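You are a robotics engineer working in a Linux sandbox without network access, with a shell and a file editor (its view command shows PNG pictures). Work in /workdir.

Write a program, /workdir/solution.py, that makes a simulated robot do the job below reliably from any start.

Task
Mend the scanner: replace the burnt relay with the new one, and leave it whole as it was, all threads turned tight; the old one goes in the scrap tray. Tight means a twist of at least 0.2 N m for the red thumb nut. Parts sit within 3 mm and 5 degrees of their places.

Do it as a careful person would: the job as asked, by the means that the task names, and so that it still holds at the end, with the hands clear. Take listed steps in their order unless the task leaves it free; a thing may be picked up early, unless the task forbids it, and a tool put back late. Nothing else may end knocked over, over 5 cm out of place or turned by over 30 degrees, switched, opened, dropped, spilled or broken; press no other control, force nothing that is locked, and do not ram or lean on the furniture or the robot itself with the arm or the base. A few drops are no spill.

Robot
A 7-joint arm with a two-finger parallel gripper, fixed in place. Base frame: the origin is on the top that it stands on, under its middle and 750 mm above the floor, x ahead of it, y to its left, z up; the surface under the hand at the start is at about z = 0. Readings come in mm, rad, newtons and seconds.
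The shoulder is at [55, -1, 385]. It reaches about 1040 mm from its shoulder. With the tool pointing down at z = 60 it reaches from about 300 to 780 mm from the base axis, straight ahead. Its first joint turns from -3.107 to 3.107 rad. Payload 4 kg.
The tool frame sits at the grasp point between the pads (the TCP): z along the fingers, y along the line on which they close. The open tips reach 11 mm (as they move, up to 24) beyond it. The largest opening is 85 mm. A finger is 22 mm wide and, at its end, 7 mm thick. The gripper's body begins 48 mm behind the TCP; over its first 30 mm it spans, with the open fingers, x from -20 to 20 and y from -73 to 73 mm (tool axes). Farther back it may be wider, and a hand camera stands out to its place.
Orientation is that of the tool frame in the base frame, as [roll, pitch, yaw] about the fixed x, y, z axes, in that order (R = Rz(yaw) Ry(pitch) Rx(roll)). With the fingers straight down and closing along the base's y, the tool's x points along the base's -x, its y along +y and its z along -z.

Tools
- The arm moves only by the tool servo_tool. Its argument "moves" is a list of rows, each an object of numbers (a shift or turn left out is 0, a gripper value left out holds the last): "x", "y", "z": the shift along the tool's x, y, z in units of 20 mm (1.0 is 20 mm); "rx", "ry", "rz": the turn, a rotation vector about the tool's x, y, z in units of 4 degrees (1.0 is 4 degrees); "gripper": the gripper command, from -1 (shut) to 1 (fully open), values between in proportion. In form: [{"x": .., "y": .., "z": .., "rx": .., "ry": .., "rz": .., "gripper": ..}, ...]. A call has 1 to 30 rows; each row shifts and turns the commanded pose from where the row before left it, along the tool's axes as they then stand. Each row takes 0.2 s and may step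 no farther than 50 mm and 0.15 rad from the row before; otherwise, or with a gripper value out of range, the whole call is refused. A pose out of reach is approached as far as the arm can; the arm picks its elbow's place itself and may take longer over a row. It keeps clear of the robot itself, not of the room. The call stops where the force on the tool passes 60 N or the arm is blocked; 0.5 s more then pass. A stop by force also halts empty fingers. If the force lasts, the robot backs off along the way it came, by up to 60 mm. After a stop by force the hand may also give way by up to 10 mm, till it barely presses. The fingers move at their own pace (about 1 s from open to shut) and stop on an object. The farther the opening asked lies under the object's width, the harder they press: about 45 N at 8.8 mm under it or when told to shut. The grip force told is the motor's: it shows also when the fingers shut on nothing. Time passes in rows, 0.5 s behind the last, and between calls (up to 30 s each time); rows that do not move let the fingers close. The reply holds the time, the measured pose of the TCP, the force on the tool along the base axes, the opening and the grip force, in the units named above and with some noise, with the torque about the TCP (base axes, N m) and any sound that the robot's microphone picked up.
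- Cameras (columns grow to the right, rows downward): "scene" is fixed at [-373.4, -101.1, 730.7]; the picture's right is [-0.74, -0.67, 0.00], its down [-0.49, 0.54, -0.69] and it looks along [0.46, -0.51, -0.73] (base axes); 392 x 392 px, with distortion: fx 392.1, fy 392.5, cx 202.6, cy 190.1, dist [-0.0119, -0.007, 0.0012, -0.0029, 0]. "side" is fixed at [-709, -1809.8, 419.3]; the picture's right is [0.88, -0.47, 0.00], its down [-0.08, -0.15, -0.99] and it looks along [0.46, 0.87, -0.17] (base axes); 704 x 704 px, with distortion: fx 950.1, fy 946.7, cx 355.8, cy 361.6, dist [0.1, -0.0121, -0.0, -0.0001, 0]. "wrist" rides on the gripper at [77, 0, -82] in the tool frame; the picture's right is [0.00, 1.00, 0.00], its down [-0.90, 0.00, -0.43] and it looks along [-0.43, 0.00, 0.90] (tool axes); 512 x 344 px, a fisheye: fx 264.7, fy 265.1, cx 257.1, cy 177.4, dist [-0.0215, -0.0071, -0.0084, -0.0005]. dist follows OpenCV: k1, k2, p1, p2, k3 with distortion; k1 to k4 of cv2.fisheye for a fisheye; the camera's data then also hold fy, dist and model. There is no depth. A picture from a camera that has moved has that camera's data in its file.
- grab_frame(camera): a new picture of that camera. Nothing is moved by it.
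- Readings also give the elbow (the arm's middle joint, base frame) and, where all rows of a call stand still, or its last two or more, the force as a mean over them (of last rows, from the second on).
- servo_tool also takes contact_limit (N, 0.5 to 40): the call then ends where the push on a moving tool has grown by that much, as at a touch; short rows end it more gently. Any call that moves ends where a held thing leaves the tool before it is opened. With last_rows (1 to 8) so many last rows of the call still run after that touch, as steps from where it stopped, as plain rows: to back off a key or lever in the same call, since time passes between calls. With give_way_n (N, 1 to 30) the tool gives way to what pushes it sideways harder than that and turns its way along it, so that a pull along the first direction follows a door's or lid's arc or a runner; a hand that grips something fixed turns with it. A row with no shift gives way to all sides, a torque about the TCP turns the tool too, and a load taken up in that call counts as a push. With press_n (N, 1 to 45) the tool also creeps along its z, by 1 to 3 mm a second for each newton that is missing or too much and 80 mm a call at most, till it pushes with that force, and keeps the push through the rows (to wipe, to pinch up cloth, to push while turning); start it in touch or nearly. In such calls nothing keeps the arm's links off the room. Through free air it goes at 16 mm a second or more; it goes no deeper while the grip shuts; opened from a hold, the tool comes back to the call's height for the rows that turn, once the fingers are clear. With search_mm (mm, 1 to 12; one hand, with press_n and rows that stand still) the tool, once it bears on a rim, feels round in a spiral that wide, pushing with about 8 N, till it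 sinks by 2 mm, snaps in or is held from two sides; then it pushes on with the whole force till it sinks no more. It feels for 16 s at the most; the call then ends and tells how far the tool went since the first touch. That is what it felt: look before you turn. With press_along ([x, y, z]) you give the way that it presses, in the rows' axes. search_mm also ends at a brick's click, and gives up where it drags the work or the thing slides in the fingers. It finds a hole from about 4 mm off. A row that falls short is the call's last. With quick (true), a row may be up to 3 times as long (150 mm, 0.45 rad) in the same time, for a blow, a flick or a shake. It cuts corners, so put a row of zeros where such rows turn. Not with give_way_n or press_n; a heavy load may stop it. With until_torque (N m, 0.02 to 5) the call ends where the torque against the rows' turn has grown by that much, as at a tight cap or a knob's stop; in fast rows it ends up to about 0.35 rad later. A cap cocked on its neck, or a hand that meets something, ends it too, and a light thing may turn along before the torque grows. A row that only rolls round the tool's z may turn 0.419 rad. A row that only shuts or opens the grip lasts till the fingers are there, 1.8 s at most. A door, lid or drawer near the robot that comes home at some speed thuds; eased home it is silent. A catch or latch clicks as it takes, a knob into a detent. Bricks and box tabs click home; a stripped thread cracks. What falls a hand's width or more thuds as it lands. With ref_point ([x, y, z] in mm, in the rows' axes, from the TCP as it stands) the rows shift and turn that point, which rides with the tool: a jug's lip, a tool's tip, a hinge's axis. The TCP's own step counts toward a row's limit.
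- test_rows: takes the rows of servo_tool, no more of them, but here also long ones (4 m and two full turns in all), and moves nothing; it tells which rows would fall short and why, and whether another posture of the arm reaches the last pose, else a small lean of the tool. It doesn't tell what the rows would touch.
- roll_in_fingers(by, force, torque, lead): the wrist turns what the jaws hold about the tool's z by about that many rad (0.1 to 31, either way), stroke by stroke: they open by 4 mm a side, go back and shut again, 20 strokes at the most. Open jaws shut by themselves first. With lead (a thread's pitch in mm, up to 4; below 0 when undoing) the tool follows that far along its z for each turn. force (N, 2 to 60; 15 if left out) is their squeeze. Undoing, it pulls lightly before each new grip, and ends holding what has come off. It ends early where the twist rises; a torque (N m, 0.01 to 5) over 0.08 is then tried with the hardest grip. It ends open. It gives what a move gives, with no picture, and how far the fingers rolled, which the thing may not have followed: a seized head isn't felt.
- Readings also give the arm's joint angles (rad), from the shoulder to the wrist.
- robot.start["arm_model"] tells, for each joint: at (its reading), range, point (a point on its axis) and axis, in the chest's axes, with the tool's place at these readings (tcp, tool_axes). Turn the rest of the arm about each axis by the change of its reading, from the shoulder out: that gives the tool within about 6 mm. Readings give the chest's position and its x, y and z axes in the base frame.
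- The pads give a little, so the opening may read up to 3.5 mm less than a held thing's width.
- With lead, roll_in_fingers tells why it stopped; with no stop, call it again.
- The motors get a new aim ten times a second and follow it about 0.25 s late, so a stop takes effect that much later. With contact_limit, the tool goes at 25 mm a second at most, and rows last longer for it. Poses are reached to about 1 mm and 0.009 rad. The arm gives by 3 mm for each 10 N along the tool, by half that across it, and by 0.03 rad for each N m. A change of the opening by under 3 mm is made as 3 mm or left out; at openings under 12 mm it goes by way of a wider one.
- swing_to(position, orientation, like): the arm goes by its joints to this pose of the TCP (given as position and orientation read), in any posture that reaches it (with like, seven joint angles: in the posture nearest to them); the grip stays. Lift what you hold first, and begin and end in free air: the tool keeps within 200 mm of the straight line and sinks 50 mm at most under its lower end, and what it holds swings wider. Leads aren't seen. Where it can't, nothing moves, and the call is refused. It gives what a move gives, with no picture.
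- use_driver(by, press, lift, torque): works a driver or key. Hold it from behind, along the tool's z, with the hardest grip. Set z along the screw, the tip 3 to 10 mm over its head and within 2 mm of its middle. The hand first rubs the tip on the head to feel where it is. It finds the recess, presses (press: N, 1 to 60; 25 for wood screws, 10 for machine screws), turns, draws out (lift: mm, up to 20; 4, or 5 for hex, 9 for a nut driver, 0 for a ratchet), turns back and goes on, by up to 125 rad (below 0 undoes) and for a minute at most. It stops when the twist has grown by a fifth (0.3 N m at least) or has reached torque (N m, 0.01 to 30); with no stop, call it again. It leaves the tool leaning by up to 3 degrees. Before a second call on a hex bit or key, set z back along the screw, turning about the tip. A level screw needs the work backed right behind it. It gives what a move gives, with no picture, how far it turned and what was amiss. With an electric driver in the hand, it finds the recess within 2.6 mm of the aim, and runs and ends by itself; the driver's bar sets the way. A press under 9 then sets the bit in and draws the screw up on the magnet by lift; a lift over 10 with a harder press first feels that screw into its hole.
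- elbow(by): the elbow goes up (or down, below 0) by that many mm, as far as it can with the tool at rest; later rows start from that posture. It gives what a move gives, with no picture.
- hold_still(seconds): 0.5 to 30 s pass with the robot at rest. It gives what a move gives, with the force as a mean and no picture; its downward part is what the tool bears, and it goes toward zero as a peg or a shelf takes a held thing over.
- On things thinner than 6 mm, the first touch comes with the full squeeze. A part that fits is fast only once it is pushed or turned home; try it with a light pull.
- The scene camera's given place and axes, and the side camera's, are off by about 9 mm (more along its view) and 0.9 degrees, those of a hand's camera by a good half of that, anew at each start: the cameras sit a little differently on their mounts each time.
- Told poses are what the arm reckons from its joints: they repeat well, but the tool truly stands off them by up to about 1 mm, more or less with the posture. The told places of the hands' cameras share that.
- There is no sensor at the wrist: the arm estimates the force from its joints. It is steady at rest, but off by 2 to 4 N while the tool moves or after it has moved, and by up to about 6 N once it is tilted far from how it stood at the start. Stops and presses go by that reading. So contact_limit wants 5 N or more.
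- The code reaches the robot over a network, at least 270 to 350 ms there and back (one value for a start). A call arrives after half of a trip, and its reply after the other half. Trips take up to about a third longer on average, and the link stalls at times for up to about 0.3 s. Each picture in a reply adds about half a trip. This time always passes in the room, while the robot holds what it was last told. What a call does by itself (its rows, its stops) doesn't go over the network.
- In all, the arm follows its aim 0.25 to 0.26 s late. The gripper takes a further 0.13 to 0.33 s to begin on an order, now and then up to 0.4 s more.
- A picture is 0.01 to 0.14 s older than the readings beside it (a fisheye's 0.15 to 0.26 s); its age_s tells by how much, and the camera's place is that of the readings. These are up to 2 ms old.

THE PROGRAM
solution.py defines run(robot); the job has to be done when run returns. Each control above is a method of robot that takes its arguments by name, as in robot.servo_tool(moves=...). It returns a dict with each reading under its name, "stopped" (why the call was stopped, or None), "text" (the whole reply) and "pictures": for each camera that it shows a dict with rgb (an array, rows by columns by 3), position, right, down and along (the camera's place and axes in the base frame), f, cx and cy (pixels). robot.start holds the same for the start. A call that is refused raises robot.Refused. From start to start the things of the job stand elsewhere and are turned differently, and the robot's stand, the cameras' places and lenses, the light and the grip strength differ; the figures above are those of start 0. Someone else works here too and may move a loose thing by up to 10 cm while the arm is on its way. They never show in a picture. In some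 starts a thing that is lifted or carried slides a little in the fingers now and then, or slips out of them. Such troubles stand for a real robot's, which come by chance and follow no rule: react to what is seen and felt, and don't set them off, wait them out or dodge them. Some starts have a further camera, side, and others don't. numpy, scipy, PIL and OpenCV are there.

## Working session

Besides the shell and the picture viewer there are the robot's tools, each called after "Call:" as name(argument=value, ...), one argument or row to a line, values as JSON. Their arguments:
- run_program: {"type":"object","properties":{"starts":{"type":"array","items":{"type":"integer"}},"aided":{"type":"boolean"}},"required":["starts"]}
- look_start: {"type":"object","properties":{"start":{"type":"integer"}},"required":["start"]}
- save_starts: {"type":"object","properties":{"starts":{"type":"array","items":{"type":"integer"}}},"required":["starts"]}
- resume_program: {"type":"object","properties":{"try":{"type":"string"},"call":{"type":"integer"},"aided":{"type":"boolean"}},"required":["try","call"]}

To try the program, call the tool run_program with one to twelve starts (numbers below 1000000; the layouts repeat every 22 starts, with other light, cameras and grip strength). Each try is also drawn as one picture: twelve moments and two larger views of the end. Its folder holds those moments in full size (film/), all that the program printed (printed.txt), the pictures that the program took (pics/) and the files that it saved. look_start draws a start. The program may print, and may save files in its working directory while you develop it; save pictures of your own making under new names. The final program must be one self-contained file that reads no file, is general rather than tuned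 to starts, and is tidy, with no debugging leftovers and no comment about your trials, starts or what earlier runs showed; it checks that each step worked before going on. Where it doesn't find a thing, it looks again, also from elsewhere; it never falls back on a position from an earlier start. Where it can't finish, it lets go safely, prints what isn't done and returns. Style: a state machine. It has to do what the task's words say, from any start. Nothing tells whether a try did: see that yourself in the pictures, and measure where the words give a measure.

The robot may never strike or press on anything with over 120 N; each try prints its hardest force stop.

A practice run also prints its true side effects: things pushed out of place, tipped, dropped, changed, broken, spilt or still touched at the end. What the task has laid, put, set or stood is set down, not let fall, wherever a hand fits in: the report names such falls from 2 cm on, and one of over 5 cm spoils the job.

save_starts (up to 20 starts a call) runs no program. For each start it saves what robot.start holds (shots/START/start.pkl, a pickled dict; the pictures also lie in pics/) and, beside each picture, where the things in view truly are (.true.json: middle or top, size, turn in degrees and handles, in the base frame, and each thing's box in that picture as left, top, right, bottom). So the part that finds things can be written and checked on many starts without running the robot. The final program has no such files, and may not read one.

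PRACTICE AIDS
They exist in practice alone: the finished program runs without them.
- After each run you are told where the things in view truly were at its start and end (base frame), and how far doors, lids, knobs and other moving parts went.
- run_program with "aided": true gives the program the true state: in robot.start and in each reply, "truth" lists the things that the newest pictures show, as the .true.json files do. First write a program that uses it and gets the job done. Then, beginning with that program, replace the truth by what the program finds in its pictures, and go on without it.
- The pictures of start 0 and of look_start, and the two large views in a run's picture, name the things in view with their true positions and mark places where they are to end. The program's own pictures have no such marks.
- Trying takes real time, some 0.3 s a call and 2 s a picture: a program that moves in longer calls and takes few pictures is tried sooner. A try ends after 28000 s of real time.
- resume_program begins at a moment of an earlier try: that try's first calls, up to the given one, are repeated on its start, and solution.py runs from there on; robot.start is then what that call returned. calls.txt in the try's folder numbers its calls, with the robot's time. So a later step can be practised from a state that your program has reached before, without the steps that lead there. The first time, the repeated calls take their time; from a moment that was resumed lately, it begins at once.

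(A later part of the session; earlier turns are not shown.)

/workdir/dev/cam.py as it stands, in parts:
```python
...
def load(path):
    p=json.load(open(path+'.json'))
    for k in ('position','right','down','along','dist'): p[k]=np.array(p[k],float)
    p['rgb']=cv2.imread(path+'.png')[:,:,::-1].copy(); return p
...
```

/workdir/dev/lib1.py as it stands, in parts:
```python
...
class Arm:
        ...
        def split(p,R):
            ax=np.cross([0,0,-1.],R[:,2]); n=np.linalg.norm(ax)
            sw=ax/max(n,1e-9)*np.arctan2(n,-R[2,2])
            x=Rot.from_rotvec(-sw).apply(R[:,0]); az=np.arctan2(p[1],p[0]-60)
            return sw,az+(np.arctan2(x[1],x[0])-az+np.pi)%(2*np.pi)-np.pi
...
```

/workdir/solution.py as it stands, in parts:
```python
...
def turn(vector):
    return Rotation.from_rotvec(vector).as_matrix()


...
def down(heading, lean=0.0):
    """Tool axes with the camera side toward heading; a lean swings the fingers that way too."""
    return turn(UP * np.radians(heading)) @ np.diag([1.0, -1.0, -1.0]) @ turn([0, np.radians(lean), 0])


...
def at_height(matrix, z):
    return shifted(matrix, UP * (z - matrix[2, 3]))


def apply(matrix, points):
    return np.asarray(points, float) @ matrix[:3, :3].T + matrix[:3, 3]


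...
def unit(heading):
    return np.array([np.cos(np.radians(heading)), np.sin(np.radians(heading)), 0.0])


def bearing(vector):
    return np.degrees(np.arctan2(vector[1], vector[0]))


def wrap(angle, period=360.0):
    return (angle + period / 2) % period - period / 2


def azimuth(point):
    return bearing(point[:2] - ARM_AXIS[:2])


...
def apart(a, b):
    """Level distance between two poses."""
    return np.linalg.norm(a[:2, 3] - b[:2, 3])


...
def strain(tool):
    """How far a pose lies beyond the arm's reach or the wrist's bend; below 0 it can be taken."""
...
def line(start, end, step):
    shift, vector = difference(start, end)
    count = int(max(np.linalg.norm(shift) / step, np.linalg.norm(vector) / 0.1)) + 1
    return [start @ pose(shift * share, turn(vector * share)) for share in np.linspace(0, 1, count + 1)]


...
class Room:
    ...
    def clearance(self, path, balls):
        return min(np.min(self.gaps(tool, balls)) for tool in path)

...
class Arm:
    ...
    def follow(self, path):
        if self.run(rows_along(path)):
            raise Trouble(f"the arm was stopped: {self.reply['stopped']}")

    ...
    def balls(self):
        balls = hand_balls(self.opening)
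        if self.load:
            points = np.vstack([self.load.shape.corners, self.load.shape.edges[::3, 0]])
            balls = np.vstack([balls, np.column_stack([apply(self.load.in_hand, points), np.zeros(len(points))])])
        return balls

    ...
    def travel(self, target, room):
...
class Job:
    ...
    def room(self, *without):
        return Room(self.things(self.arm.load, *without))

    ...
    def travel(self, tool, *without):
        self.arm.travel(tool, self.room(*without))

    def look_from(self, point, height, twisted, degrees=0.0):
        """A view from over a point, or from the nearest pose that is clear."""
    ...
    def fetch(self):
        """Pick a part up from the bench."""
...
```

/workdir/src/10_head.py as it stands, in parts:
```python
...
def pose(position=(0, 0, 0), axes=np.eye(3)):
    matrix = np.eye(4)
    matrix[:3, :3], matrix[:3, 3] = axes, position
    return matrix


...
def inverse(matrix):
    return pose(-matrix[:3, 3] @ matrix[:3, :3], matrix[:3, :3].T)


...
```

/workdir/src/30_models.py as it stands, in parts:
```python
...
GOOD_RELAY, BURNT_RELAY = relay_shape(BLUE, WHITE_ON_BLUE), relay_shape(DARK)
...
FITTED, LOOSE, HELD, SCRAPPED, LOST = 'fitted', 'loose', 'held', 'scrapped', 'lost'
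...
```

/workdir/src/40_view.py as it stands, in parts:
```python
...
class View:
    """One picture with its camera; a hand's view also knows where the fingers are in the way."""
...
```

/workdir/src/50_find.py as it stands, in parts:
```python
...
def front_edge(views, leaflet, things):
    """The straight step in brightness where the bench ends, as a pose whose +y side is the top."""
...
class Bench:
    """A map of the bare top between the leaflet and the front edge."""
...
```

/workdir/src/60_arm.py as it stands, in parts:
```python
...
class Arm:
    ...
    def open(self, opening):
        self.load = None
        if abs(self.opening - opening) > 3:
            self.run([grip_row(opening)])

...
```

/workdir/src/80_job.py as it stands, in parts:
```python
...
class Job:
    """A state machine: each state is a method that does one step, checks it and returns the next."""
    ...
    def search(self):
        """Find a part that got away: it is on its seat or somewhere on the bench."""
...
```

Call:
run_program(
  starts=[14,15,16,17,18,19,20,21,22,24,33,34],
)

```text
start 14: the program ran to its end; ended at 1165 s after 521 calls; force stops 0; side effects: none; picture: runs/020_start14/film.png
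truly, at the start (base frame, mm): relay scanner middle [330.0, 304.0, 54.0], turned 46.0 degrees; orange hold-down bar middle [330.0, 304.0, 63.0], turned 46.0 degrees; driver board middle [330.0, 304.0, 81.0], turned 46.0 degrees; shield plate middle [330.0, 304.0, 101.0], turned 46.0 degrees; blue relay middle [293.0, 264.0, 39.0], turned 46.0 degrees; blue relay middle [318.0, 290.0, 39.0], turned 46.0 degrees; new relay middle [511.0, 381.0, 8.0], turned 0.0 degrees; blue relay middle [367.0, 343.0, 39.0], turned 46.0 degrees; red thumb nut middle [269.0, 240.0, 103.0], turned 46.0 degrees; red thumb nut middle [391.0, 367.0, 103.0], turned 46.0 degrees; burnt relay middle [342.0, 317.0, 39.0], turned 46.0 degrees; scrap tray top [452.0, 517.0, 4.0], turned -46.0 degrees
truly, at the end (base frame, mm): relay scanner middle [330.0, 303.0, 54.0], turned 46.0 degrees; orange hold-down bar middle [330.0, 304.0, 63.0], turned 46.0 degrees; driver board middle [330.0, 304.0, 81.0], turned 47.0 degrees; shield plate middle [330.0, 303.0, 101.0], turned 47.0 degrees; blue relay middle [293.0, 264.0, 39.0], turned 46.0 degrees; blue relay middle [318.0, 290.0, 39.0], turned 46.0 degrees; new relay middle [342.0, 317.0, 39.0], turned 47.0 degrees; blue relay middle [367.0, 343.0, 39.0], turned 46.0 degrees; red thumb nut middle [269.0, 240.0, 103.0], turned 80.0 degrees; red thumb nut middle [391.0, 367.0, 103.0], turned 43.0 degrees; burnt relay middle [453.0, 517.0, 20.0], turned 53.0 degrees; scrap tray top [452.0, 517.0, 4.0], turned -46.0 degrees; scanner leaflet middle [120.0, 425.0, 133.0], turned 43.0 degrees; scrap tray middle [452.0, 517.0, 15.0], turned -46.0 degrees; relay holder middle [598.0, 342.0, 8.0], turned 52.0 degrees
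Done: the new relay is in, the scanner is closed and the burnt relay is in the scrap tray.

start 15: the program ran to its end; ended at 1125 s after 473 calls; force stops 0; side effects: none; picture: runs/020_start15/film.png
truly, at the start (base frame, mm): relay scanner middle [260.0, 297.0, 54.0], turned 132.0 degrees; orange hold-down bar middle [260.0, 297.0, 63.0], turned 132.0 degrees; driver board middle [260.0, 297.0, 81.0], turned 132.0 degrees; shield plate middle [260.0, 297.0, 101.0], turned 132.0 degrees; blue relay middle [296.0, 257.0, 39.0], turned 132.0 degrees; blue relay middle [272.0, 284.0, 39.0], turned 132.0 degrees; new relay middle [321.0, 632.0, 8.0], turned 56.0 degrees; blue relay middle [224.0, 337.0, 39.0], turned 132.0 degrees; red thumb nut middle [319.0, 232.0, 103.0], turned 132.0 degrees; red thumb nut middle [201.0, 363.0, 103.0], turned 132.0 degrees; burnt relay middle [248.0, 311.0, 39.0], turned 132.0 degrees; scrap tray top [203.0, 510.0, 4.0], turned -163.0 degrees; scrap tray middle [203.0, 510.0, 15.0], turned -163.0 degrees; scanner leaflet middle [13.0, 482.0, 133.0], turned 91.0 degrees
truly, at the end (base frame, mm): relay scanner middle [260.0, 297.0, 54.0], turned 132.0 degrees; orange hold-down bar middle [259.0, 297.0, 63.0], turned 132.0 degrees; driver board middle [260.0, 298.0, 81.0], turned 133.0 degrees; shield plate middle [260.0, 297.0, 101.0], turned 133.0 degrees; blue relay middle [296.0, 257.0, 39.0], turned 132.0 degrees; blue relay middle [272.0, 284.0, 39.0], turned 132.0 degrees; new relay middle [248.0, 311.0, 39.0], turned 132.0 degrees; blue relay middle [223.0, 337.0, 39.0], turned 132.0 degrees; red thumb nut middle [319.0, 232.0, 103.0], turned 127.0 degrees; red thumb nut middle [201.0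, 362.0, 103.0], turned 103.0 degrees; burnt relay middle [203.0, 512.0, 20.0], turned 74.0 degrees; scrap tray top [203.0, 510.0, 4.0], turned -163.0 degrees; scrap tray middle [203.0, 510.0, 15.0], turned -163.0 degrees; scanner leaflet middle [13.0, 482.0, 133.0], turned 91.0 degrees
Done: the new relay is in, the scanner is closed and the burnt relay is in the scrap tray.

start 16: the program ran to its end; ended at 1063 s after 466 calls; force stops 0; side effects: none; picture: runs/020_start16/film.png
truly, at the start (base frame, mm): relay scanner middle [152.0, 362.0, 54.0], turned 93.0 degrees; orange hold-down bar middle [152.0, 362.0, 63.0], turned 93.0 degrees; driver board middle [152.0, 362.0, 81.0], turned 93.0 degrees; shield plate middle [152.0, 362.0, 101.0], turned 93.0 degrees; blue relay middle [155.0, 308.0, 39.0], turned 93.0 degrees; blue relay middle [153.0, 344.0, 39.0], turned 93.0 degrees; new relay middle [164.0, 701.0, 10.0], turned -70.0 degrees; blue relay middle [149.0, 416.0, 39.0], turned 93.0 degrees; red thumb nut middle [157.0, 274.0, 103.0], turned 93.0 degrees; red thumb nut middle [148.0, 450.0, 103.0], turned 93.0 degrees; burnt relay middle [151.0, 380.0, 39.0], turned 93.0 degrees; scrap tray top [81.0, 575.0, 4.0], turned -104.0 degrees
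truly, at the end (base frame, mm): relay scanner middle [153.0, 362.0, 54.0], turned 93.0 degrees; orange hold-down bar middle [153.0, 361.0, 63.0], turned 93.0 degrees; driver board middle [152.0, 361.0, 81.0], turned 93.0 degrees; shield plate middle [153.0, 361.0, 101.0], turned 93.0 degrees; blue relay middle [156.0, 308.0, 39.0], turned 93.0 degrees; blue relay middle [154.0, 344.0, 39.0], turned 93.0 degrees; new relay middle [152.0, 380.0, 39.0], turned 93.0 degrees; blue relay middle [150.0, 416.0, 39.0], turned 93.0 degrees; red thumb nut middle [157.0, 274.0, 103.0], turned 135.0 degrees; red thumb nut middle [148.0, 449.0, 103.0], turned 55.0 degrees; burnt relay middle [81.0, 575.0, 20.0], turned 88.0 degrees; scrap tray top [81.0, 575.0, 4.0], turned -104.0 degrees; scrap tray middle [81.0, 575.0, 15.0], turned -104.0 degrees; scanner leaflet middle [-134.0, 485.0, 133.0], turned 90.0 degrees
park: the second thumb nut slipped out of the fingers
fetch: the driver board is no longer where it was
Done: the new relay is in, the scanner is closed and the burnt relay is in the scrap tray.

start 17: the program ran to its end; ended at 1249 s after 567 calls; force stops 0; side effects: none; picture: runs/020_start17/film.png
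truly, at the start (base frame, mm): relay scanner middle [31.0, -379.0, 54.0], turned -104.0 degrees; orange hold-down bar middle [31.0, -379.0, 63.0], turned -104.0 degrees; driver board middle [31.0, -379.0, 81.0], turned -104.0 degrees; shield plate middle [31.0, -379.0, 101.0], turned -104.0 degrees; blue relay middle [44.0, -326.0, 39.0], turned -104.0 degrees; blue relay middle [35.0, -361.0, 39.0], turned -104.0 degrees; new relay middle [156.0, -440.0, 8.0], turned -124.0 degrees; blue relay middle [18.0, -431.0, 39.0], turned -104.0 degrees; red thumb nut middle [52.0, -293.0, 103.0], turned -104.0 degrees; red thumb nut middle [10.0, -464.0, 103.0], turned -104.0 degrees; burnt relay middle [27.0, -396.0, 39.0], turned -104.0 degrees; scrap tray top [100.0, -663.0, 4.0], turned 11.0 degrees; scanner leaflet middle [324.0, -488.0, 133.0], turned -90.0 degrees; relay holder middle [-60.0, -589.0, 8.0], turned -105.0 degrees; scrap tray middle [100.0, -663.0, 15.0], turned 11.0 degrees
truly, at the end (base frame, mm): relay scanner middle [31.0, -379.0, 54.0], turned -104.0 degrees; orange hold-down bar middle [31.0, -379.0, 63.0], turned -104.0 degrees; driver board middle [32.0, -379.0, 81.0], turned -104.0 degrees; shield plate middle [31.0, -379.0, 101.0], turned -104.0 degrees; blue relay middle [44.0, -326.0, 39.0], turned -104.0 degrees; blue relay middle [36.0, -361.0, 39.0], turned -104.0 degrees; new relay middle [27.0, -396.0, 39.0], turned -104.0 degrees; blue relay middle [18.0, -431.0, 39.0], turned -104.0 degrees; red thumb nut middle [52.0, -293.0, 103.0], turned -159.0 degrees; red thumb nut middle [10.0, -464.0, 103.0], turned -161.0 degrees; burnt relay middle [100.0, -664.0, 20.0], turned -87.0 degrees; scrap tray top [100.0, -663.0, 4.0],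 turned 11.0 degrees; relay holder middle [-60.0, -589.0, 8.0], turned -105.0 degrees; scanner leaflet middle [324.0, -488.0, 133.0], turned -90.0 degrees; scrap tray middle [100.0, -663.0, 15.0], turned 11.0 degrees
park: the driver board slipped out of the fingers
mount: the driver board sits oddly in the fingers
mount: the driver board sits oddly in the fingers
mount: the second thumb nut did not go down to its seat
mount: the second thumb nut did not go down to its seat
Done: the new relay is in, the scanner is closed and the burnt relay is in the scrap tray.

start 18: the program ran to its end; ended at 1227 s after 536 calls; force stops 0; side effects: none; picture: runs/020_start18/film.png
truly, at the start (base frame, mm): relay scanner middle [322.0, 273.0, 54.0], turned 35.0 degrees; orange hold-down bar middle [322.0, 273.0, 63.0], turned 35.0 degrees; driver board middle [322.0, 273.0, 81.0], turned 35.0 degrees; shield plate middle [322.0, 273.0, 101.0], turned 35.0 degrees; blue relay middle [278.0, 242.0, 39.0], turned 35.0 degrees; blue relay middle [307.0, 263.0, 39.0], turned 35.0 degrees; new relay middle [487.0, 429.0, 8.0], turned -131.0 degrees; blue relay middle [366.0, 305.0, 39.0], turned 35.0 degrees; red thumb nut middle [250.0, 223.0, 103.0], turned 35.0 degrees; red thumb nut middle [394.0, 324.0, 103.0], turned 35.0 degrees; burnt relay middle [337.0, 284.0, 39.0], turned 35.0 degrees; scrap tray top [442.0, 563.0, 4.0], turned 39.0 degrees
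truly, at the end (base frame, mm): relay scanner middle [322.0, 273.0, 54.0], turned 35.0 degrees; orange hold-down bar middle [323.0, 273.0, 63.0], turned 35.0 degrees; driver board middle [322.0, 272.0, 81.0], turned 35.0 degrees; shield plate middle [321.0, 273.0, 101.0], turned 35.0 degrees; blue relay middle [278.0, 242.0, 39.0], turned 35.0 degrees; blue relay middle [308.0, 263.0, 39.0], turned 35.0 degrees; new relay middle [337.0, 283.0, 39.0], turned 35.0 degrees; blue relay middle [366.0, 304.0, 39.0], turned 35.0 degrees; red thumb nut middle [250.0, 223.0, 103.0], turned 89.0 degrees; red thumb nut middle [394.0, 324.0, 103.0], turned 39.0 degrees; burnt relay middle [442.0, 564.0, 20.0], turned 56.0 degrees; scrap tray top [442.0, 563.0, 4.0], turned 39.0 degrees; scanner leaflet middle [138.0, 430.0, 133.0], turned 43.0 degrees; scrap tray middle [442.0, 563.0, 15.0], turned 39.0 degrees; relay holder middle [600.0, 420.0, 8.0], turned 34.0 degrees
mount: the new relay slipped out of the fingers
mount: the shield plate did not go down to its seat
Done: the new relay is in, the scanner is closed and the burnt relay is in the scrap tray.

start 19: the program ran to its end; ended at 1015 s after 459 calls; force stops 0; side effects: none; picture: runs/020_start19/film.png
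truly, at the start (base frame, mm): relay scanner middle [411.0, -110.0, 54.0], turned -8.0 degrees; orange hold-down bar middle [411.0, -110.0, 63.0], turned -8.0 degrees; driver board middle [411.0, -110.0, 81.0], turned -8.0 degrees; shield plate middle [411.0, -110.0, 101.0], turned -8.0 degrees; blue relay middle [357.0, -103.0, 39.0], turned -8.0 degrees; blue relay middle [393.0, -108.0, 39.0], turned -8.0 degrees; new relay middle [571.0, -275.0, 8.0], turned 45.0 degrees; blue relay middle [464.0, -118.0, 39.0], turned -8.0 degrees; red thumb nut middle [324.0, -98.0, 103.0], turned -8.0 degrees; red thumb nut middle [498.0, -123.0, 103.0], turned -8.0 degrees; burnt relay middle [429.0, -113.0, 39.0], turned -8.0 degrees; scrap tray top [648.0, -87.0, 4.0], turned -3.0 degrees; scanner leaflet middle [526.0, 109.0, 133.0], turned -2.0 degrees
truly, at the end (base frame, mm): relay scanner middle [411.0, -111.0, 54.0], turned -8.0 degrees; orange hold-down bar middle [410.0, -111.0, 63.0], turned -8.0 degrees; driver board middle [411.0, -111.0, 81.0], turned -8.0 degrees; shield plate middle [412.0, -110.0, 101.0], turned -8.0 degrees; blue relay middle [357.0, -103.0, 39.0], turned -8.0 degrees; blue relay middle [393.0, -108.0, 39.0], turned -8.0 degrees; new relay middle [429.0, -113.0, 39.0], turned -8.0 degrees; blue relay middle [464.0, -118.0, 39.0], turned -8.0 degrees; red thumb nut middle [324.0, -98.0, 103.0], turned -13.0 degrees; red thumb nut middle [498.0, -123.0, 103.0], turned -119.0 degrees; burnt relay middle [648.0, -88.0, 20.0], turned -9.0 degrees; scrap tray top [648.0, -87.0, 4.0], turned -3.0 degrees; scanner leaflet middle [526.0, 109.0, 133.0], turned -2.0 degrees; scrap tray middle [648.0, -87.0, 15.0], turned -3.0 degrees; relay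 holder middle [764.0, -178.0, 8.0], turned 11.0 degrees
Done: the new relay is in, the scanner is closed and the burnt relay is in the scrap tray.

start 20: the program ran to its end; ended at 1094 s after 497 calls; force stops 0; side effects: none; picture: runs/020_start20/film.png
truly, at the start (base frame, mm): relay scanner middle [432.0, -18.0, 54.0], turned 30.0 degrees; orange hold-down bar middle [432.0, -18.0, 63.0], turned 30.0 degrees; driver board middle [432.0, -18.0, 81.0], turned 30.0 degrees; shield plate middle [432.0, -18.0, 101.0], turned 30.0 degrees; blue relay middle [385.0, -44.0, 39.0], turned 30.0 degrees; blue relay middle [416.0, -26.0, 39.0], turned 30.0 degrees; new relay middle [797.0, 22.0, 8.0], turned -153.0 degrees; blue relay middle [479.0, 9.0, 39.0], turned 30.0 degrees; red thumb nut middle [355.0, -61.0, 103.0], turned 30.0 degrees; red thumb nut middle [508.0, 26.0, 103.0], turned 30.0 degrees; burnt relay middle [447.0, -9.0, 39.0], turned 30.0 degrees; scrap tray top [704.0, 14.0, 4.0], turned 179.0 degrees; scanner leaflet middle [428.0, 225.0, 133.0], turned 1.0 degrees
truly, at the end (base frame, mm): relay scanner middle [432.0, -18.0, 54.0], turned 30.0 degrees; orange hold-down bar middle [431.0, -18.0, 63.0], turned 30.0 degrees; driver board middle [432.0, -18.0, 81.0], turned 30.0 degrees; shield plate middle [431.0, -17.0, 101.0], turned 29.0 degrees; blue relay middle [385.0, -44.0, 39.0], turned 30.0 degrees; blue relay middle [416.0, -26.0, 39.0], turned 30.0 degrees; new relay middle [447.0, -9.0, 39.0], turned 30.0 degrees; blue relay middle [479.0, 9.0, 39.0], turned 30.0 degrees; red thumb nut middle [355.0, -61.0, 103.0], turned 22.0 degrees; red thumb nut middle [508.0, 26.0, 103.0], turned -8.0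 degrees; burnt relay middle [704.0, 14.0, 20.0], turned 1.0 degrees; scrap tray top [704.0, 14.0, 4.0], turned 179.0 degrees; scanner leaflet middle [428.0, 225.0, 133.0], turned 1.0 degrees; relay holder middle [671.0, -100.0, 8.0], turned -3.0 degrees; scrap tray middle [704.0, 14.0, 15.0], turned 179.0 degrees
Done: the new relay is in, the scanner is closed and the burnt relay is in the scrap tray.

start 21: the program ran to its end; ended at 1119 s after 490 calls; force stops 0; side effects: none; picture: runs/020_start21/film.png
truly, at the start (base frame, mm): relay scanner middle [451.0, 57.0, 54.0], turned 21.0 degrees; orange hold-down bar middle [451.0, 57.0, 63.0], turned 21.0 degrees; driver board middle [451.0, 57.0, 81.0], turned 21.0 degrees; shield plate middle [451.0, 57.0, 101.0], turned 21.0 degrees; blue relay middle [400.0, 38.0, 39.0], turned 21.0 degrees; blue relay middle [434.0, 51.0, 39.0], turned 21.0 degrees; new relay middle [699.0, -5.0, 14.0], turned -47.0 degrees; blue relay middle [501.0, 76.0, 39.0], turned 21.0 degrees; red thumb nut middle [368.0, 25.0, 103.0], turned 21.0 degrees; red thumb nut middle [533.0, 89.0, 103.0], turned 21.0 degrees; burnt relay middle [467.0, 63.0, 39.0], turned 21.0 degrees; scrap tray top [702.0, 156.0, 4.0], turned 69.0 degrees; relay holder middle [669.0, 12.0, 8.0], turned 25.0 degrees
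truly, at the end (base frame, mm): relay scanner middle [451.0, 57.0, 54.0], turned 21.0 degrees; orange hold-down bar middle [450.0, 57.0, 63.0], turned 21.0 degrees; driver board middle [451.0, 57.0, 81.0], turned 21.0 degrees; shield plate middle [451.0, 57.0, 101.0], turned 21.0 degrees; blue relay middle [400.0, 37.0, 39.0], turned 21.0 degrees; blue relay middle [434.0, 50.0, 39.0], turned 21.0 degrees; new relay middle [467.0, 63.0, 39.0], turned -159.0 degrees; blue relay middle [501.0, 76.0, 39.0], turned 21.0 degrees; red thumb nut middle [368.0, 25.0, 103.0], turned 35.0 degrees; red thumb nut middle [533.0, 88.0, 103.0], turned 46.0 degrees; burnt relay middle [702.0, 157.0, 20.0], turned 14.0 degrees; scrap tray top [702.0, 156.0, 4.0], turned 69.0 degrees; relay holder middle [667.0, 13.0, 8.0], turned 25.0 degrees; scanner leaflet middle [309.0, 336.0, 133.0], turned 2.0 degrees; scrap tray middle [702.0, 156.0, 15.0], turned 69.0 degrees
Done: the new relay is in, the scanner is closed and the burnt relay is in the scrap tray.

start 22: the program ran to its end; ended at 1081 s after 490 calls; force stops 0; side effects: none; picture: runs/020_start22/film.png
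truly, at the start (base frame, mm): relay scanner middle [9.0, -340.0, 54.0], turned -146.0 degrees; orange hold-down bar middle [9.0, -340.0, 63.0], turned -146.0 degrees; driver board middle [9.0, -340.0, 81.0], turned -146.0 degrees; shield plate middle [9.0, -340.0, 101.0], turned -146.0 degrees; blue relay middle [54.0, -310.0, 39.0], turned -146.0 degrees; blue relay middle [24.0, -330.0, 39.0], turned -146.0 degrees; new relay middle [47.0, -735.0, 8.0], turned 50.0 degrees; blue relay middle [-36.0, -370.0, 39.0], turned -146.0 degrees; red thumb nut middle [82.0, -292.0, 103.0], turned -146.0 degrees; red thumb nut middle [-64.0, -389.0, 103.0], turned -146.0 degrees; burnt relay middle [-6.0, -350.0, 39.0], turned -146.0 degrees; scrap tray top [55.0, -563.0, 4.0], turned 145.0 degrees; scanner leaflet middle [302.0, -521.0, 133.0], turned -90.0 degrees; scrap tray middle [55.0, -563.0, 15.0], turned 145.0 degrees
truly, at the end (base frame, mm): relay scanner middle [9.0, -340.0, 54.0], turned -146.0 degrees; orange hold-down bar middle [8.0, -341.0, 63.0], turned -146.0 degrees; driver board middle [8.0, -341.0, 81.0], turned -146.0 degrees; shield plate middle [9.0, -340.0, 101.0], turned -146.0 degrees; blue relay middle [54.0, -310.0, 39.0], turned -146.0 degrees; blue relay middle [24.0, -330.0, 39.0], turned -146.0 degrees; new relay middle [-6.0, -350.0, 39.0], turned -147.0 degrees; blue relay middle [-36.0, -370.0, 39.0], turned -146.0 degrees; red thumb nut middle [82.0, -291.0, 103.0], turned -144.0 degrees; red thumb nut middle [-64.0, -389.0, 103.0], turned -124.0 degrees; burnt relay middle [55.0, -563.0, 20.0], turned -90.0 degrees; scrap tray top [55.0, -563.0, 4.0], turned 145.0 degrees; scrap tray middle [55.0, -563.0, 15.0], turned 145.0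 degrees; scanner leaflet middle [302.0, -521.0, 133.0], turned -90.0 degrees; relay holder middle [-79.0, -667.0, 8.0], turned -82.0 degrees
Done: the new relay is in, the scanner is closed and the burnt relay is in the scrap tray.

start 24: the program ran to its end; ended at 1079 s after 478 calls; force stops 0; side effects: none; picture: runs/020_start24/film.png
truly, at the start (base frame, mm): relay scanner middle [395.0, 295.0, 54.0], turned 34.0 degrees; orange hold-down bar middle [395.0, 295.0, 63.0], turned 34.0 degrees; driver board middle [395.0, 295.0, 81.0], turned 34.0 degrees; shield plate middle [396.0, 295.0, 101.0], turned 34.0 degrees; blue relay middle [351.0, 265.0, 39.0], turned 34.0 degrees; blue relay middle [380.0, 285.0, 39.0], turned 34.0 degrees; new relay middle [602.0, 211.0, 8.0], turned 76.0 degrees; blue relay middle [440.0, 325.0, 39.0], turned 34.0 degrees; red thumb nut middle [322.0, 246.0, 103.0], turned 34.0 degrees; red thumb nut middle [469.0, 343.0, 103.0], turned 34.0 degrees; burnt relay middle [410.0, 305.0, 39.0], turned 34.0 degrees; scrap tray top [569.0, 505.0, 4.0], turned 60.0 degrees; scanner leaflet middle [248.0, 437.0, 133.0], turned 45.0 degrees; scrap tray middle [569.0, 505.0, 15.0], turned 60.0 degrees
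truly, at the end (base frame, mm): relay scanner middle [396.0, 295.0, 54.0], turned 34.0 degrees; orange hold-down bar middle [396.0, 294.0, 63.0], turned 34.0 degrees; driver board middle [395.0, 295.0, 81.0], turned 34.0 degrees; shield plate middle [395.0, 294.0, 101.0], turned 34.0 degrees; blue relay middle [351.0, 265.0, 39.0], turned 34.0 degrees; blue relay middle [381.0, 285.0, 39.0], turned 34.0 degrees; new relay middle [411.0, 304.0, 39.0], turned 34.0 degrees; blue relay middle [441.0, 325.0, 39.0], turned 34.0 degrees; red thumb nut middle [322.0, 246.0, 103.0], turned 42.0 degrees; red thumb nut middle [469.0, 343.0, 103.0], turned 17.0 degrees; burnt relay middle [560.0, 498.0, 20.0], turned 45.0 degrees; scrap tray top [569.0, 505.0, 4.0], turned 60.0 degrees; scanner leaflet middle [248.0, 437.0, 133.0], turned 45.0 degrees; relay holder middle [612.0, 351.0, 8.0], turned 56.0 degrees; scrap tray middle [569.0, 505.0, 15.0], turned 60.0 degrees
Done: the new relay is in, the scanner is closed and the burnt relay is in the scrap tray.

start 33: the program ran to its end; ended at 1234 s after 512 calls; force stops 0; side effects: none; picture: runs/020_start33/film.png
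truly, at the start (base frame, mm): relay scanner middle [489.0, 167.0, 54.0], turned 61.0 degrees; orange hold-down bar middle [489.0, 167.0, 63.0], turned 61.0 degrees; driver board middle [489.0, 167.0, 81.0], turned 61.0 degrees; shield plate middle [489.0, 167.0, 101.0], turned 61.0 degrees; blue relay middle [463.0, 120.0, 39.0], turned 61.0 degrees; blue relay middle [480.0, 151.0, 39.0], turned 61.0 degrees; new relay middle [565.0, 467.0, 8.0], turned -19.0 degrees; blue relay middle [515.0, 214.0, 39.0], turned 61.0 degrees; red thumb nut middle [446.0, 90.0, 103.0], turned 61.0 degrees; red thumb nut middle [531.0, 244.0, 103.0], turned 61.0 degrees; burnt relay middle [497.0, 183.0, 39.0], turned 61.0 degrees; scrap tray top [449.0, 365.0, 4.0], turned -145.0 degrees
truly, at the end (base frame, mm): relay scanner middle [489.0, 167.0, 54.0], turned 61.0 degrees; orange hold-down bar middle [489.0, 167.0, 63.0], turned 62.0 degrees; driver board middle [489.0, 167.0, 81.0], turned 61.0 degrees; shield plate middle [490.0, 167.0, 101.0], turned 61.0 degrees; blue relay middle [463.0, 120.0, 39.0], turned 61.0 degrees; blue relay middle [480.0, 151.0, 39.0], turned 61.0 degrees; new relay middle [498.0, 183.0, 39.0], turned 61.0 degrees; blue relay middle [515.0, 214.0, 39.0], turned 61.0 degrees; red thumb nut middle [446.0, 90.0, 103.0], turned 19.0 degrees; red thumb nut middle [532.0, 244.0, 103.0], turned 39.0 degrees; burnt relay middle [449.0, 366.0, 20.0], turned 44.0 degrees; scrap tray top [449.0, 365.0, 4.0], turned -145.0 degrees; scrap tray middle [449.0, 365.0, 15.0], turned -145.0 degrees; relay holder middle [684.0, 319.0, 8.0], turned 56.0 degrees; scanner leaflet middle [253.0, 415.0, 133.0], turned 44.0 degrees
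Done: the new relay is in, the scanner is closed and the burnt relay is in the scrap tray.

start 34: the program ran to its end; ended at 1079 s after 445 calls; force stops 0; side effects: none; picture: runs/020_start34/film.png
truly, at the start (base frame, mm): relay scanner middle [417.0, 147.0, 54.0], turned 72.0 degrees; orange hold-down bar middle [417.0, 147.0, 63.0], turned 72.0 degrees; driver board middle [417.0, 147.0, 81.0], turned 72.0 degrees; shield plate middle [417.0, 147.0, 101.0], turned 72.0 degrees; blue relay middle [400.0, 96.0, 39.0], turned 72.0 degrees; blue relay middle [412.0, 130.0, 39.0], turned 72.0 degrees; new relay middle [402.0, 364.0, 8.0], turned 65.0 degrees; blue relay middle [434.0, 199.0, 39.0], turned 72.0 degrees; red thumb nut middle [390.0, 64.0, 103.0], turned 72.0 degrees; red thumb nut middle [445.0, 231.0, 103.0], turned 72.0 degrees; burnt relay middle [423.0, 164.0, 39.0], turned 72.0 degrees; scrap tray top [546.0, 421.0, 4.0], turned 155.0 degrees
truly, at the end (base frame, mm): relay scanner middle [417.0, 147.0, 54.0], turned 72.0 degrees; orange hold-down bar middle [447.0, 139.0, 33.0], turned 71.0 degrees; driver board middle [549.0, 185.0, 10.0], turned 75.0 degrees; shield plate middle [365.0, 329.0, 10.0], turned 45.0 degrees; blue relay middle [400.0, 96.0, 39.0], turned 72.0 degrees; blue relay middle [412.0, 130.0, 39.0], turned 72.0 degrees; new relay middle [423.0, 164.0, 39.0], turned 72.0 degrees; blue relay middle [434.0, 199.0, 39.0], turned 72.0 degrees; red thumb nut middle [316.0, 200.0, 8.0], turned 165.0 degrees; red thumb nut middle [492.0, 41.0, 8.0], turned 44.0 degrees; burnt relay middle [547.0, 422.0, 20.0], turned 41.0 degrees; scrap tray top [546.0, 421.0, 4.0], turned 155.0 degrees
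park: the hold-down bar slipped out of the fingers
mount: the hold-down bar did not go down to its seat
mount: the hold-down bar did not go down to its seat
mount: the hold-down bar slipped out of the fingers
search: the hold-down bar is nowhere to be seen
search: the hold-down bar is nowhere to be seen
search: the hold-down bar is nowhere to be seen
search: the hold-down bar is nowhere to be seen
search: the hold-down bar is nowhere to be seen
search: the hold-down bar is nowhere to be seen
Not finished: the shield plate is not in the scanner; the driver board is not in the scanner; the hold-down bar is not in the scanner; the first thumb nut is not in the scanner; the second thumb nut is not in the scanner.
```

```bash
cd /workdir && for s in 16 17 18 34; do echo "--- $s"; grep -B2 -A0 "left the tool" runs/020_start$s/log.txt | sed -e 's/  */ /g' | cut -c1-210; grep -A12 "== search" runs/020_start$s/log.txt | grep -E 'locate' | head -2| cut -c1-200;  grep "in hand" runs/020_start$s/log.txt | awk '{print}' | python3 -c "
import sys,re
for l in sys.stdin:
    m=re.search(r'd\[(.*?)\] \[(.*?)\]',l); d=[float(x) for x in m[1].split()]; r=[float(x) for x in m[2].split()]
    if max(map(abs,d))>1.6 or max(map(abs,r))>1.5 or 'False' in l: print(' '.join(l.split())[:200])"; done
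```

```text
--- 16
 333 feel<draw_up<unscrew [148. 448.1 146.6] tw130 ln0.2 F[0.0, 0.9, -0.6] Tz0.1 op26.8 g38.5 q3=-0.892 
== park second thumb nut
 340 set_down<leave_on_bench<park [256.6 208.7 79.4] tw-2 ln0.1 F[-0.8, 0.3, 1.1] Tz0.12 op3.9 g1.0 q3=-0.014 heard: thud | stopped in row 27: the held thing left the tool; the commanded pose is now the measure
    locate NUT spot<look_closely<find q0.95 at [257.76 209.44   0.     0.     0.   -61.66]
in hand first thumb nut ok=True q0.90 d[-3.5 0.12 -1.72] [ 0.03 -0.49 0. ] now [-3.29 -0.38 24.78] at [155.69 270.32 128.9 0.32 0.26 93.35]
--- 17
 438 feel<draw_up<lift_off [ 32.1 -378. 142.3] tw-10 ln0.0 F[0.1, 1.2, -1.0] Tz0.04 op22.0 g46.4 q3=0.072 
== park driver board
 441 set_down<leave_on_bench<park [ 154.5 -379.5 157.1] tw-29 ln0.2 F[1.0, 0.7, 2.2] Tz-0.02 op0.0 g36.0 q3=0.103 stopped in row 8: the held thing left the tool; the commanded pose is now the measured one
    locate DRIVER spot<look_closely<find q0.70 at [ 123.49 -386.18    0.      0.      0.     76.2 ]
in hand new relay ok=True q0.91 d[-3.28 -0.72 2.2 ] [-0.16 -1.21 0.08] now [ 4.63 -0.2 34.78] at [-104.19 -550.39 45.81 0.33 -1.32 -14.92]
in hand driver board ok=False q0.17 d[0. 0. 0.] [0. 0. 0.] now [-0.99 -7.6 32.5 ] at [ 31.6 -377.9 126.59 -0.06 -0.06 -103.4 ]
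in hand driver board ok=False q0.07 d[0. 0. 0.] [0. 0. 0.] now [-0.99 -7.6 32.5 ] at [ 31.81 -378.57 127.43 0.23 0.34 -103.86]
in hand driver board ok=False q0.08 d[0. 0. 0.] [0. 0. 0.] now [-0.99 -7.6 32.5 ] at [ 138.93 -436.35 44.81 0.11 -0.29 -105. ]
in hand driver board ok=True q0.61 d[ 0.41 -0.39 2.76] [ 0.11 -0.3 -0.08] now [ 0.36 -0.11 30.76] at [ 31.95 -378.05 124.15 -0.06 0.25 -104.06]
in hand second thumb nut ok=True q0.84 d[ 0.96 0.06 -3.68] [-0. -3.26 0. ] now [-0.82 -0.25 22.92] at [ 132.57 -444.46 47.68 -3.33 0.1 -164.87]
--- 18
 567 feel<draw_up<fetch [569. 265.2 47.7] tw47 ln0.3 F[-2.3, -0.4, -3.7] Tz0.16 op28.2 g50.7 q3=-0.475 
== mount new relay
 570 look_from<scanner_views<measure_scanner [498.1 280.9 169.5] tw31 ln0.2 F[-2.5, 0.2, -1.4] Tz-0.06 op0.0 g41.0 q3=-0.517 stopped in row 8: the held thing left the tool; the commanded pose is now the measure
    locate GOOD_RELAY spot<look_closely<find q0.96 at [555.44 269.33   1.74  -0.39   0.62  72.36]
    locate GOOD_RELAY spot<look_closely<find q0.92 at [555.59 269.38   1.31   0.01   0.4   72.19]
in hand new relay ok=True q0.94 d[-1.26 -0.24 6.86] [-0.01 2.28 0.06] now [-20.85 -0.01 23.89] at [486.16 258.41 46.31 0.09 87.63 -59.99]
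in hand new relay ok=True q0.81 d[-2.48 -0.23 -0. ] [-0.1 0.01 0.31] now [ 0.25 0.02 34.41] at [ 567.04 262.08 46.08 0.27 0.19 -105.1 ]
in hand shield plate ok=True q0.70 d[0.49 0.15 0. ] [-0.22 -1.56 -0.14] now [ 0.81 0.15 29.9 ] at [322.24 272.61 126.5 -0.05 1.56 35.07]
in hand first thumb nut ok=True q0.97 d[-0.84 -0. -3.07] [-0. -1.03 -0. ] now [-0.45 -0.06 22.83] at [249.92 223.06 129.67 0.8 0.66 95.06]
--- 34
 481 feel<draw_up<lift_off [417.4 147.8 140.8] tw49 ln0.2 F[0.4, -0.5, 0.1] Tz-0.07 op22.1 g42.0 q3=-0.496 
== park hold-down bar
 486 set_down<leave_on_bench<park [332.4 -1.2 153.2] tw-14 ln0.7 F[2.7, 0.0, -1.2] Tz0.11 op0.0 g24.7 q3=-0.11 heard: thud | stopped in row 17: the held thing left the tool; the commanded pose is now the measur
--
 pic 70 look_from<scanner_views<measure_scanner op22.1
 fit shape measure_scanner<mount q0.94 d[-0.32 0.3 0. 0. 0. -0.05] at [416.71 146.86 0. 0. 0. 71.68]
 806 mount [418.1 146.9 154.1] tw49 ln0.6 F[1.6, 0.4, 2.4] Tz0.16 op0.0 g33.6 q3=-0.152 heard: thud | stopped in row 9: the held thing left the tool; the commanded pose is now the measured one
    locate BAR spot<look_closely<find q0.63 at [340.59   3.39   0.     0.     0.   -13.02]
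in hand new relay ok=True q0.81 d[-2.46 -0.8 2.15] [ 0.11 2.93 -0.08] now [16.42 -0.67 18.47] at [538.24 159.98 50.29 179.82 87.04 89.86]
in hand new relay ok=True q0.76 d[-2.16 -0.12 -0. ] [-0.02 0.11 -0.01] now [ 0.92 -0.02 33.62] at [ 442.24 310.23 45.73 -0.04 -0.15 -119.49]
in hand second thumb nut ok=True q0.86 d[-1.77 0.72 -1.22] [ 0.11 -1.68 -0. ] now [-1.77 0.72 24.98] at [491.26 40.64 45.62 0.01 1.51 -44.29]
```

View /workdir/runs/020_start34/film.png

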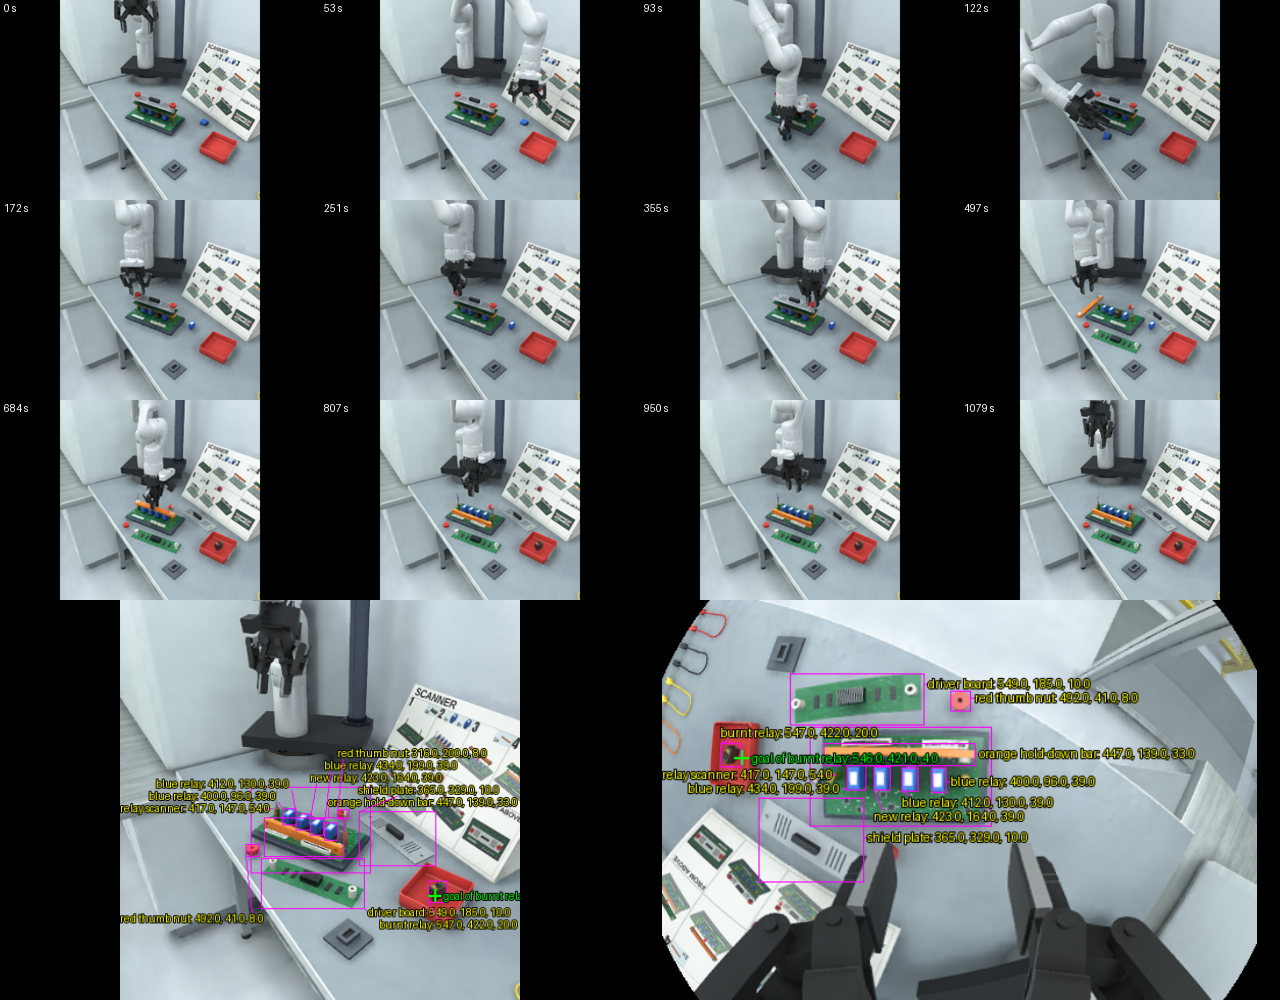

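```bash
cd /workdir && cp -r src src_020 && cat > dev/resume.py <<'EOF'


# ================= development: revive a Job from an earlier try
import glob as _glob, json as _json
from PIL import Image as _Image
def _load_view(path, opening, mount):
    p = _json.load(open(path[:-4] + '.json')); p['rgb'] = np.array(_Image.open(path).convert('RGB'))
    d = _pickle.load(open('/workdir/shots/0/start.pkl', 'rb')); w = d['pictures']['wrist']
    tic = inverse(pose(w['position'], np.array([w[k] for k in ('right', 'down', 'along')]).T)) @ pose(d['position'], Rotation.from_euler('xyz', d['orientation']).as_matrix())
    return View(p, View(p).told @ tic, opening, mount)
def _restore(job, record):
    known = list(record[3]); job.arm.mount = record[2]
    for thing in [job.stand, job.wall, job.scanner, job.leaflet, job.tray, job.holder] + job.parts:
        if known and (known[0][0] == thing.name or (known[0][0] == 'burnt relay' and thing in job.relays)):
            name, thing.place, where = known.pop(0)
            if where: thing.where = where
            if name == 'burnt relay': job.burnt = thing
        elif thing in job.parts and thing.place is not None: thing.where = LOST
def revive(robot, run, index):
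    job = Job(robot); records = _pickle.load(open(f'/workdir/runs/{run}/states.pkl', 'rb'))
    _restore(job, records[0])
    views = [_load_view(p, 85, job.arm.mount) for p in sorted(_glob.glob(f'/workdir/runs/{run}/pics/*wrist.png'))[1:7]]
    job.bench = Bench(views, job.leaflet.place, front_edge(views[:2], job.leaflet.place, job.things(job.stand, job.wall)), job.things())
    for record in records[:index + 1]: _restore(job, record)
    if job.burnt:
        job.burnt.name, job.new.seat = 'burnt relay', job.burnt.seat
        for relay in job.relays: relay.shape = BURNT_RELAY if relay is job.burnt else GOOD_RELAY
    job.relay_ready = True
    for part in job.parts:
        part.ready = part.where != LOST
        if part.where == HELD: part.in_hand = inverse(job.arm.tool) @ part.place; job.arm.load, job.arm.pinch, job.part = part, job.arm.opening, part
    job.tight = {nut for nut in job.nuts if nut.where == FITTED}
    return job
def _snapshot(job, tag, views):
    _pickle.dump(dict(mount=job.arm.mount, pics=[v.number for v in views], opening=job.arm.opening, part=job.part.name, last=job.part.place,
                      things=[(t.name, t.place, getattr(t, 'where', None)) for t in job.things(job.part)]), open(f'case_{tag}.pkl', 'wb'))
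EOF
cat > dev/at.py <<'EOF'
import sys,re
run=sys.argv[1]; calls=[(int(l.split()[0]),float(l.split()[1]),l.split()[3]) for l in open(f'/workdir/runs/{run}/calls.txt') if l[0].isdigit()]
t=0;i=0
for l in open(f'/workdir/runs/{run}/log.txt'):
    m=re.match(r'  (\d+) ',l)
    if m: t=int(m[1]); pics=0
    if l.startswith('    pic'): pics+=1
    if l.startswith('=='):
        c=[c for c in calls if c[1]<=t+0.5 and c[2] not in('grab_frame','test_rows')][-1][0]
        print(f'{i}:{c+pics} {l[3:].strip()}',end=' | '); i+=1
print()
EOF
python dev/at.py 020_start19; python dev/at.py 020_start34; ls runs/020_start19/pics | head -20; cat dev/cam.py | head -20
```

```text
0:14 stand_relay new relay | 1:36 stand_relay new relay | 2:40 unscrew first thumb nut | 3:80 park first thumb nut | 4:86 unscrew second thumb nut | 5:127 park second thumb nut | 6:132 lift_off shield plate | 7:141 park shield plate | 8:146 lift_off driver board | 9:155 park driver board | 10:160 lift_off hold-down bar | 11:168 park hold-down bar | 12:173 tell_burnt None | 13:177 lift_off burnt relay | 14:186 scrap burnt relay | 15:195 fetch new relay | 16:208 mount new relay | 17:228 fetch hold-down bar | 18:241 mount hold-down bar | 19:260 fetch driver board | 20:271 mount driver board | 21:290 fetch shield plate | 22:303 mount shield plate | 23:323 fetch first thumb nut | 24:335 mount first thumb nut | 25:393 fetch second thumb nut | 26:404 mount second thumb nut | 27:454 inspect None | 
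0:13 stand_relay new relay | 1:35 stand_relay new relay | 2:57 stand_relay new relay | 3:61 unscrew first thumb nut | 4:96 park first thumb nut | 5:101 unscrew second thumb nut | 6:138 park second thumb nut | 7:144 lift_off shield plate | 8:153 park shield plate | 9:158 lift_off driver board | 10:168 park driver board | 11:173 lift_off hold-down bar | 12:181 park hold-down bar | 13:184 search hold-down bar | 14:188 tell_burnt None | 15:192 lift_off burnt relay | 16:201 scrap burnt relay | 17:210 fetch new relay | 18:221 mount new relay | 19:241 fetch hold-down bar | 20:253 unwind hold-down bar | 21:257 mount hold-down bar | 22:275 mount hold-down bar | 23:299 unwind hold-down bar | 24:303 fetch hold-down bar | 25:314 unwind hold-down bar | 26:318 mount hold-down bar | 27:323 search hold-down bar | 28:343 search hold-down bar | 29:363 search hold-down bar | 30:383 search hold-down bar | 31:403 search hold-down bar | 32:423 search hold-down bar | 
000_scene.json
000_scene.png
000_side.json
000_side.png
000_wrist.json
000_wrist.png
001_scene.json
001_scene.png
005_wrist.json
005_wrist.png
007_wrist.json
007_wrist.png
010_wrist.json
010_wrist.png
012_wrist.json
012_wrist.png
015_wrist.json
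015_wrist.png
017_wrist.json
017_wrist.png
import numpy as np, cv2, json, pickle, glob
def project(pic,P):
    P=np.asarray(P,float); sh=P.shape[:-1]
    M=np.stack([pic['right'],pic['down'],pic['along']]); q=(P.reshape(-1,3)-pic['position'])@M.T
    d=np.asarray(pic['dist'],float)
    if pic['model']=='fisheye':
        r=np.hypot(q[:,0],q[:,1])+1e-9; t=np.arctan2(r,q[:,2]); t2=t*t
        k=t*(1+t2*(d[0]+t2*(d[1]+t2*(d[2]+t2*d[3]))))/r; x=q[:,0]*k;y=q[:,1]*k
        bad=t>1.3
    else:
        a=q[:,0]/q[:,2];b=q[:,1]/q[:,2];r2=a*a+b*b;k=1+r2*(d[0]+r2*(d[1]+r2*d[4]))
        x=a*k+2*d[2]*a*b+d[3]*(r2+2*a*a);y=b*k+d[2]*(r2+2*b*b)+2*d[3]*a*b
        bad=(q[:,2]<=0)|(r2>1.5)
    uv=np.stack([x*pic['f']+pic['cx'],y*pic['fy']+pic['cy']],1); uv[bad]=-1000
    return uv.reshape(*sh,2)
def load(path):
    p=json.load(open(path+'.json'))
    for k in ('position','right','down','along','dist'): p[k]=np.array(p[k],float)
    p['rgb']=cv2.imread(path+'.png')[:,:,::-1].copy(); return p
def ortho(pic,c,yaw,w,h,res,z=0):
```

```bash
cd /workdir && cat > dev/x_drop.py <<'EOF'

def ring(job, point, height):
    return [job.look_from(point + 60 * unit(azimuth(point) + t), height, t) for t in (-135, -45, 45, 135)]
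def drop(job, part, point, height, side, pitch):
    arm = job.arm
    if arm.load is None:
        job.part = part; job.fetch()
    tool = pose([*point[:2], height], arm.tool[:3, :3])
    if apart(tool, job.scanner.place) < 100:
        tool = pose(tool[:3, 3], down(bearing(arm.tool[:, 0]) + wrap(bearing(job.scanner.place[:, 0]) + RNG.normal(0, 15) - bearing(arm.tool[:, 0]), 180)))
    job.travel(tool)
    for share in (1, .8, .6):
        end = tool @ pose(axes=turn(np.radians([side * share, pitch * share, 0])))
        if strain(end) < 0 and job.room().clearance([end], arm.balls()) > 3: break
    arm.follow(line(arm.tool, end, 20))
    arm.open(80); part.where = LOST; part.ready = False
    arm.follow(line(arm.tool, tool, 20)); arm.follow(line(arm.tool, at_height(tool, 190), 30))
def run(robot):
    global RNG
    RNG = np.random.default_rng(SEED)
    job = revive(robot, '020_start19', 18)
    for n, (index, over, height, side, pitch) in enumerate(PLAN):
        part = job.part = job.parts[index]
        point = part.middle if over is None else apply(job.scanner.place, [*over, 0])
        try:
            drop(job, part, point, height, side, pitch)
            _snapshot(job, f'{n}', ring(job, point * [1, 1, 0], 170))
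        except Trouble as e: print(part.name, e)
EOF
cat > dev/x.sh <<'EOF'
#!/bin/sh
# x.sh file 'python lines'
cd /workdir; cat src/*.py dev/trace.py dev/resume.py dev/$1 > solution.py; echo "$2" >> solution.py; python -m py_compile solution.py
EOF
chmod +x dev/x.sh; dev/x.sh x_drop.py "SEED=1; PLAN=[(2,None,150,50,0),(1,None,130,75,0),(0,None,130,75,0),(3,None,120,0,50),(4,(20,25),160,20,20)]"
```

```text
(no output)
```

Call:
resume_program(
  try="020_start19",
  call=241,
)

```text
start 19: the program ran to its end; ended at 798 s after 116 calls; force stops 0; side effects: none; picture: runs/021_start19/film.png
truly, at the start (base frame, mm): relay scanner middle [411.0, -110.0, 54.0], turned -8.0 degrees; orange hold-down bar middle [411.0, -110.0, 63.0], turned -8.0 degrees; driver board middle [411.0, -110.0, 81.0], turned -8.0 degrees; shield plate middle [411.0, -110.0, 101.0], turned -8.0 degrees; blue relay middle [357.0, -103.0, 39.0], turned -8.0 degrees; blue relay middle [393.0, -108.0, 39.0], turned -8.0 degrees; new relay middle [571.0, -275.0, 8.0], turned 45.0 degrees; blue relay middle [464.0, -118.0, 39.0], turned -8.0 degrees; red thumb nut middle [324.0, -98.0, 103.0], turned -8.0 degrees; red thumb nut middle [498.0, -123.0, 103.0], turned -8.0 degrees; burnt relay middle [429.0, -113.0, 39.0], turned -8.0 degrees; scrap tray top [648.0, -87.0, 4.0], turned -3.0 degrees; scanner leaflet middle [526.0, 109.0, 133.0], turned -2.0 degrees
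truly, at the end (base frame, mm): relay scanner middle [411.0, -111.0, 54.0], turned -8.0 degrees; orange hold-down bar middle [655.0, -174.0, 11.0], turned -29.0 degrees; driver board middle [283.0, -227.0, 10.0], turned -45.0 degrees; shield plate middle [443.0, -215.0, 10.0], turned -7.0 degrees; blue relay middle [357.0, -103.0, 39.0], turned -8.0 degrees; blue relay middle [393.0, -108.0, 39.0], turned -8.0 degrees; new relay middle [429.0, -113.0, 39.0], turned -8.0 degrees; blue relay middle [464.0, -118.0, 39.0], turned -8.0 degrees; red thumb nut middle [373.0, -116.0, 55.0], turned -14.0 degrees; red thumb nut middle [579.0, -44.0, 8.0], turned 159.0 degrees; burnt relay middle [648.0, -88.0, 20.0], turned -9.0 degrees; scrap tray top [648.0, -87.0, 4.0], turned -3.0 degrees; scanner leaflet middle [526.0, 109.0, 133.0], turned -2.0 degrees; scrap tray middle [648.0, -87.0, 15.0], turned -3.0 degrees; relay holder middle [764.0, -177.0, 8.0], turned 12.0 degrees
```

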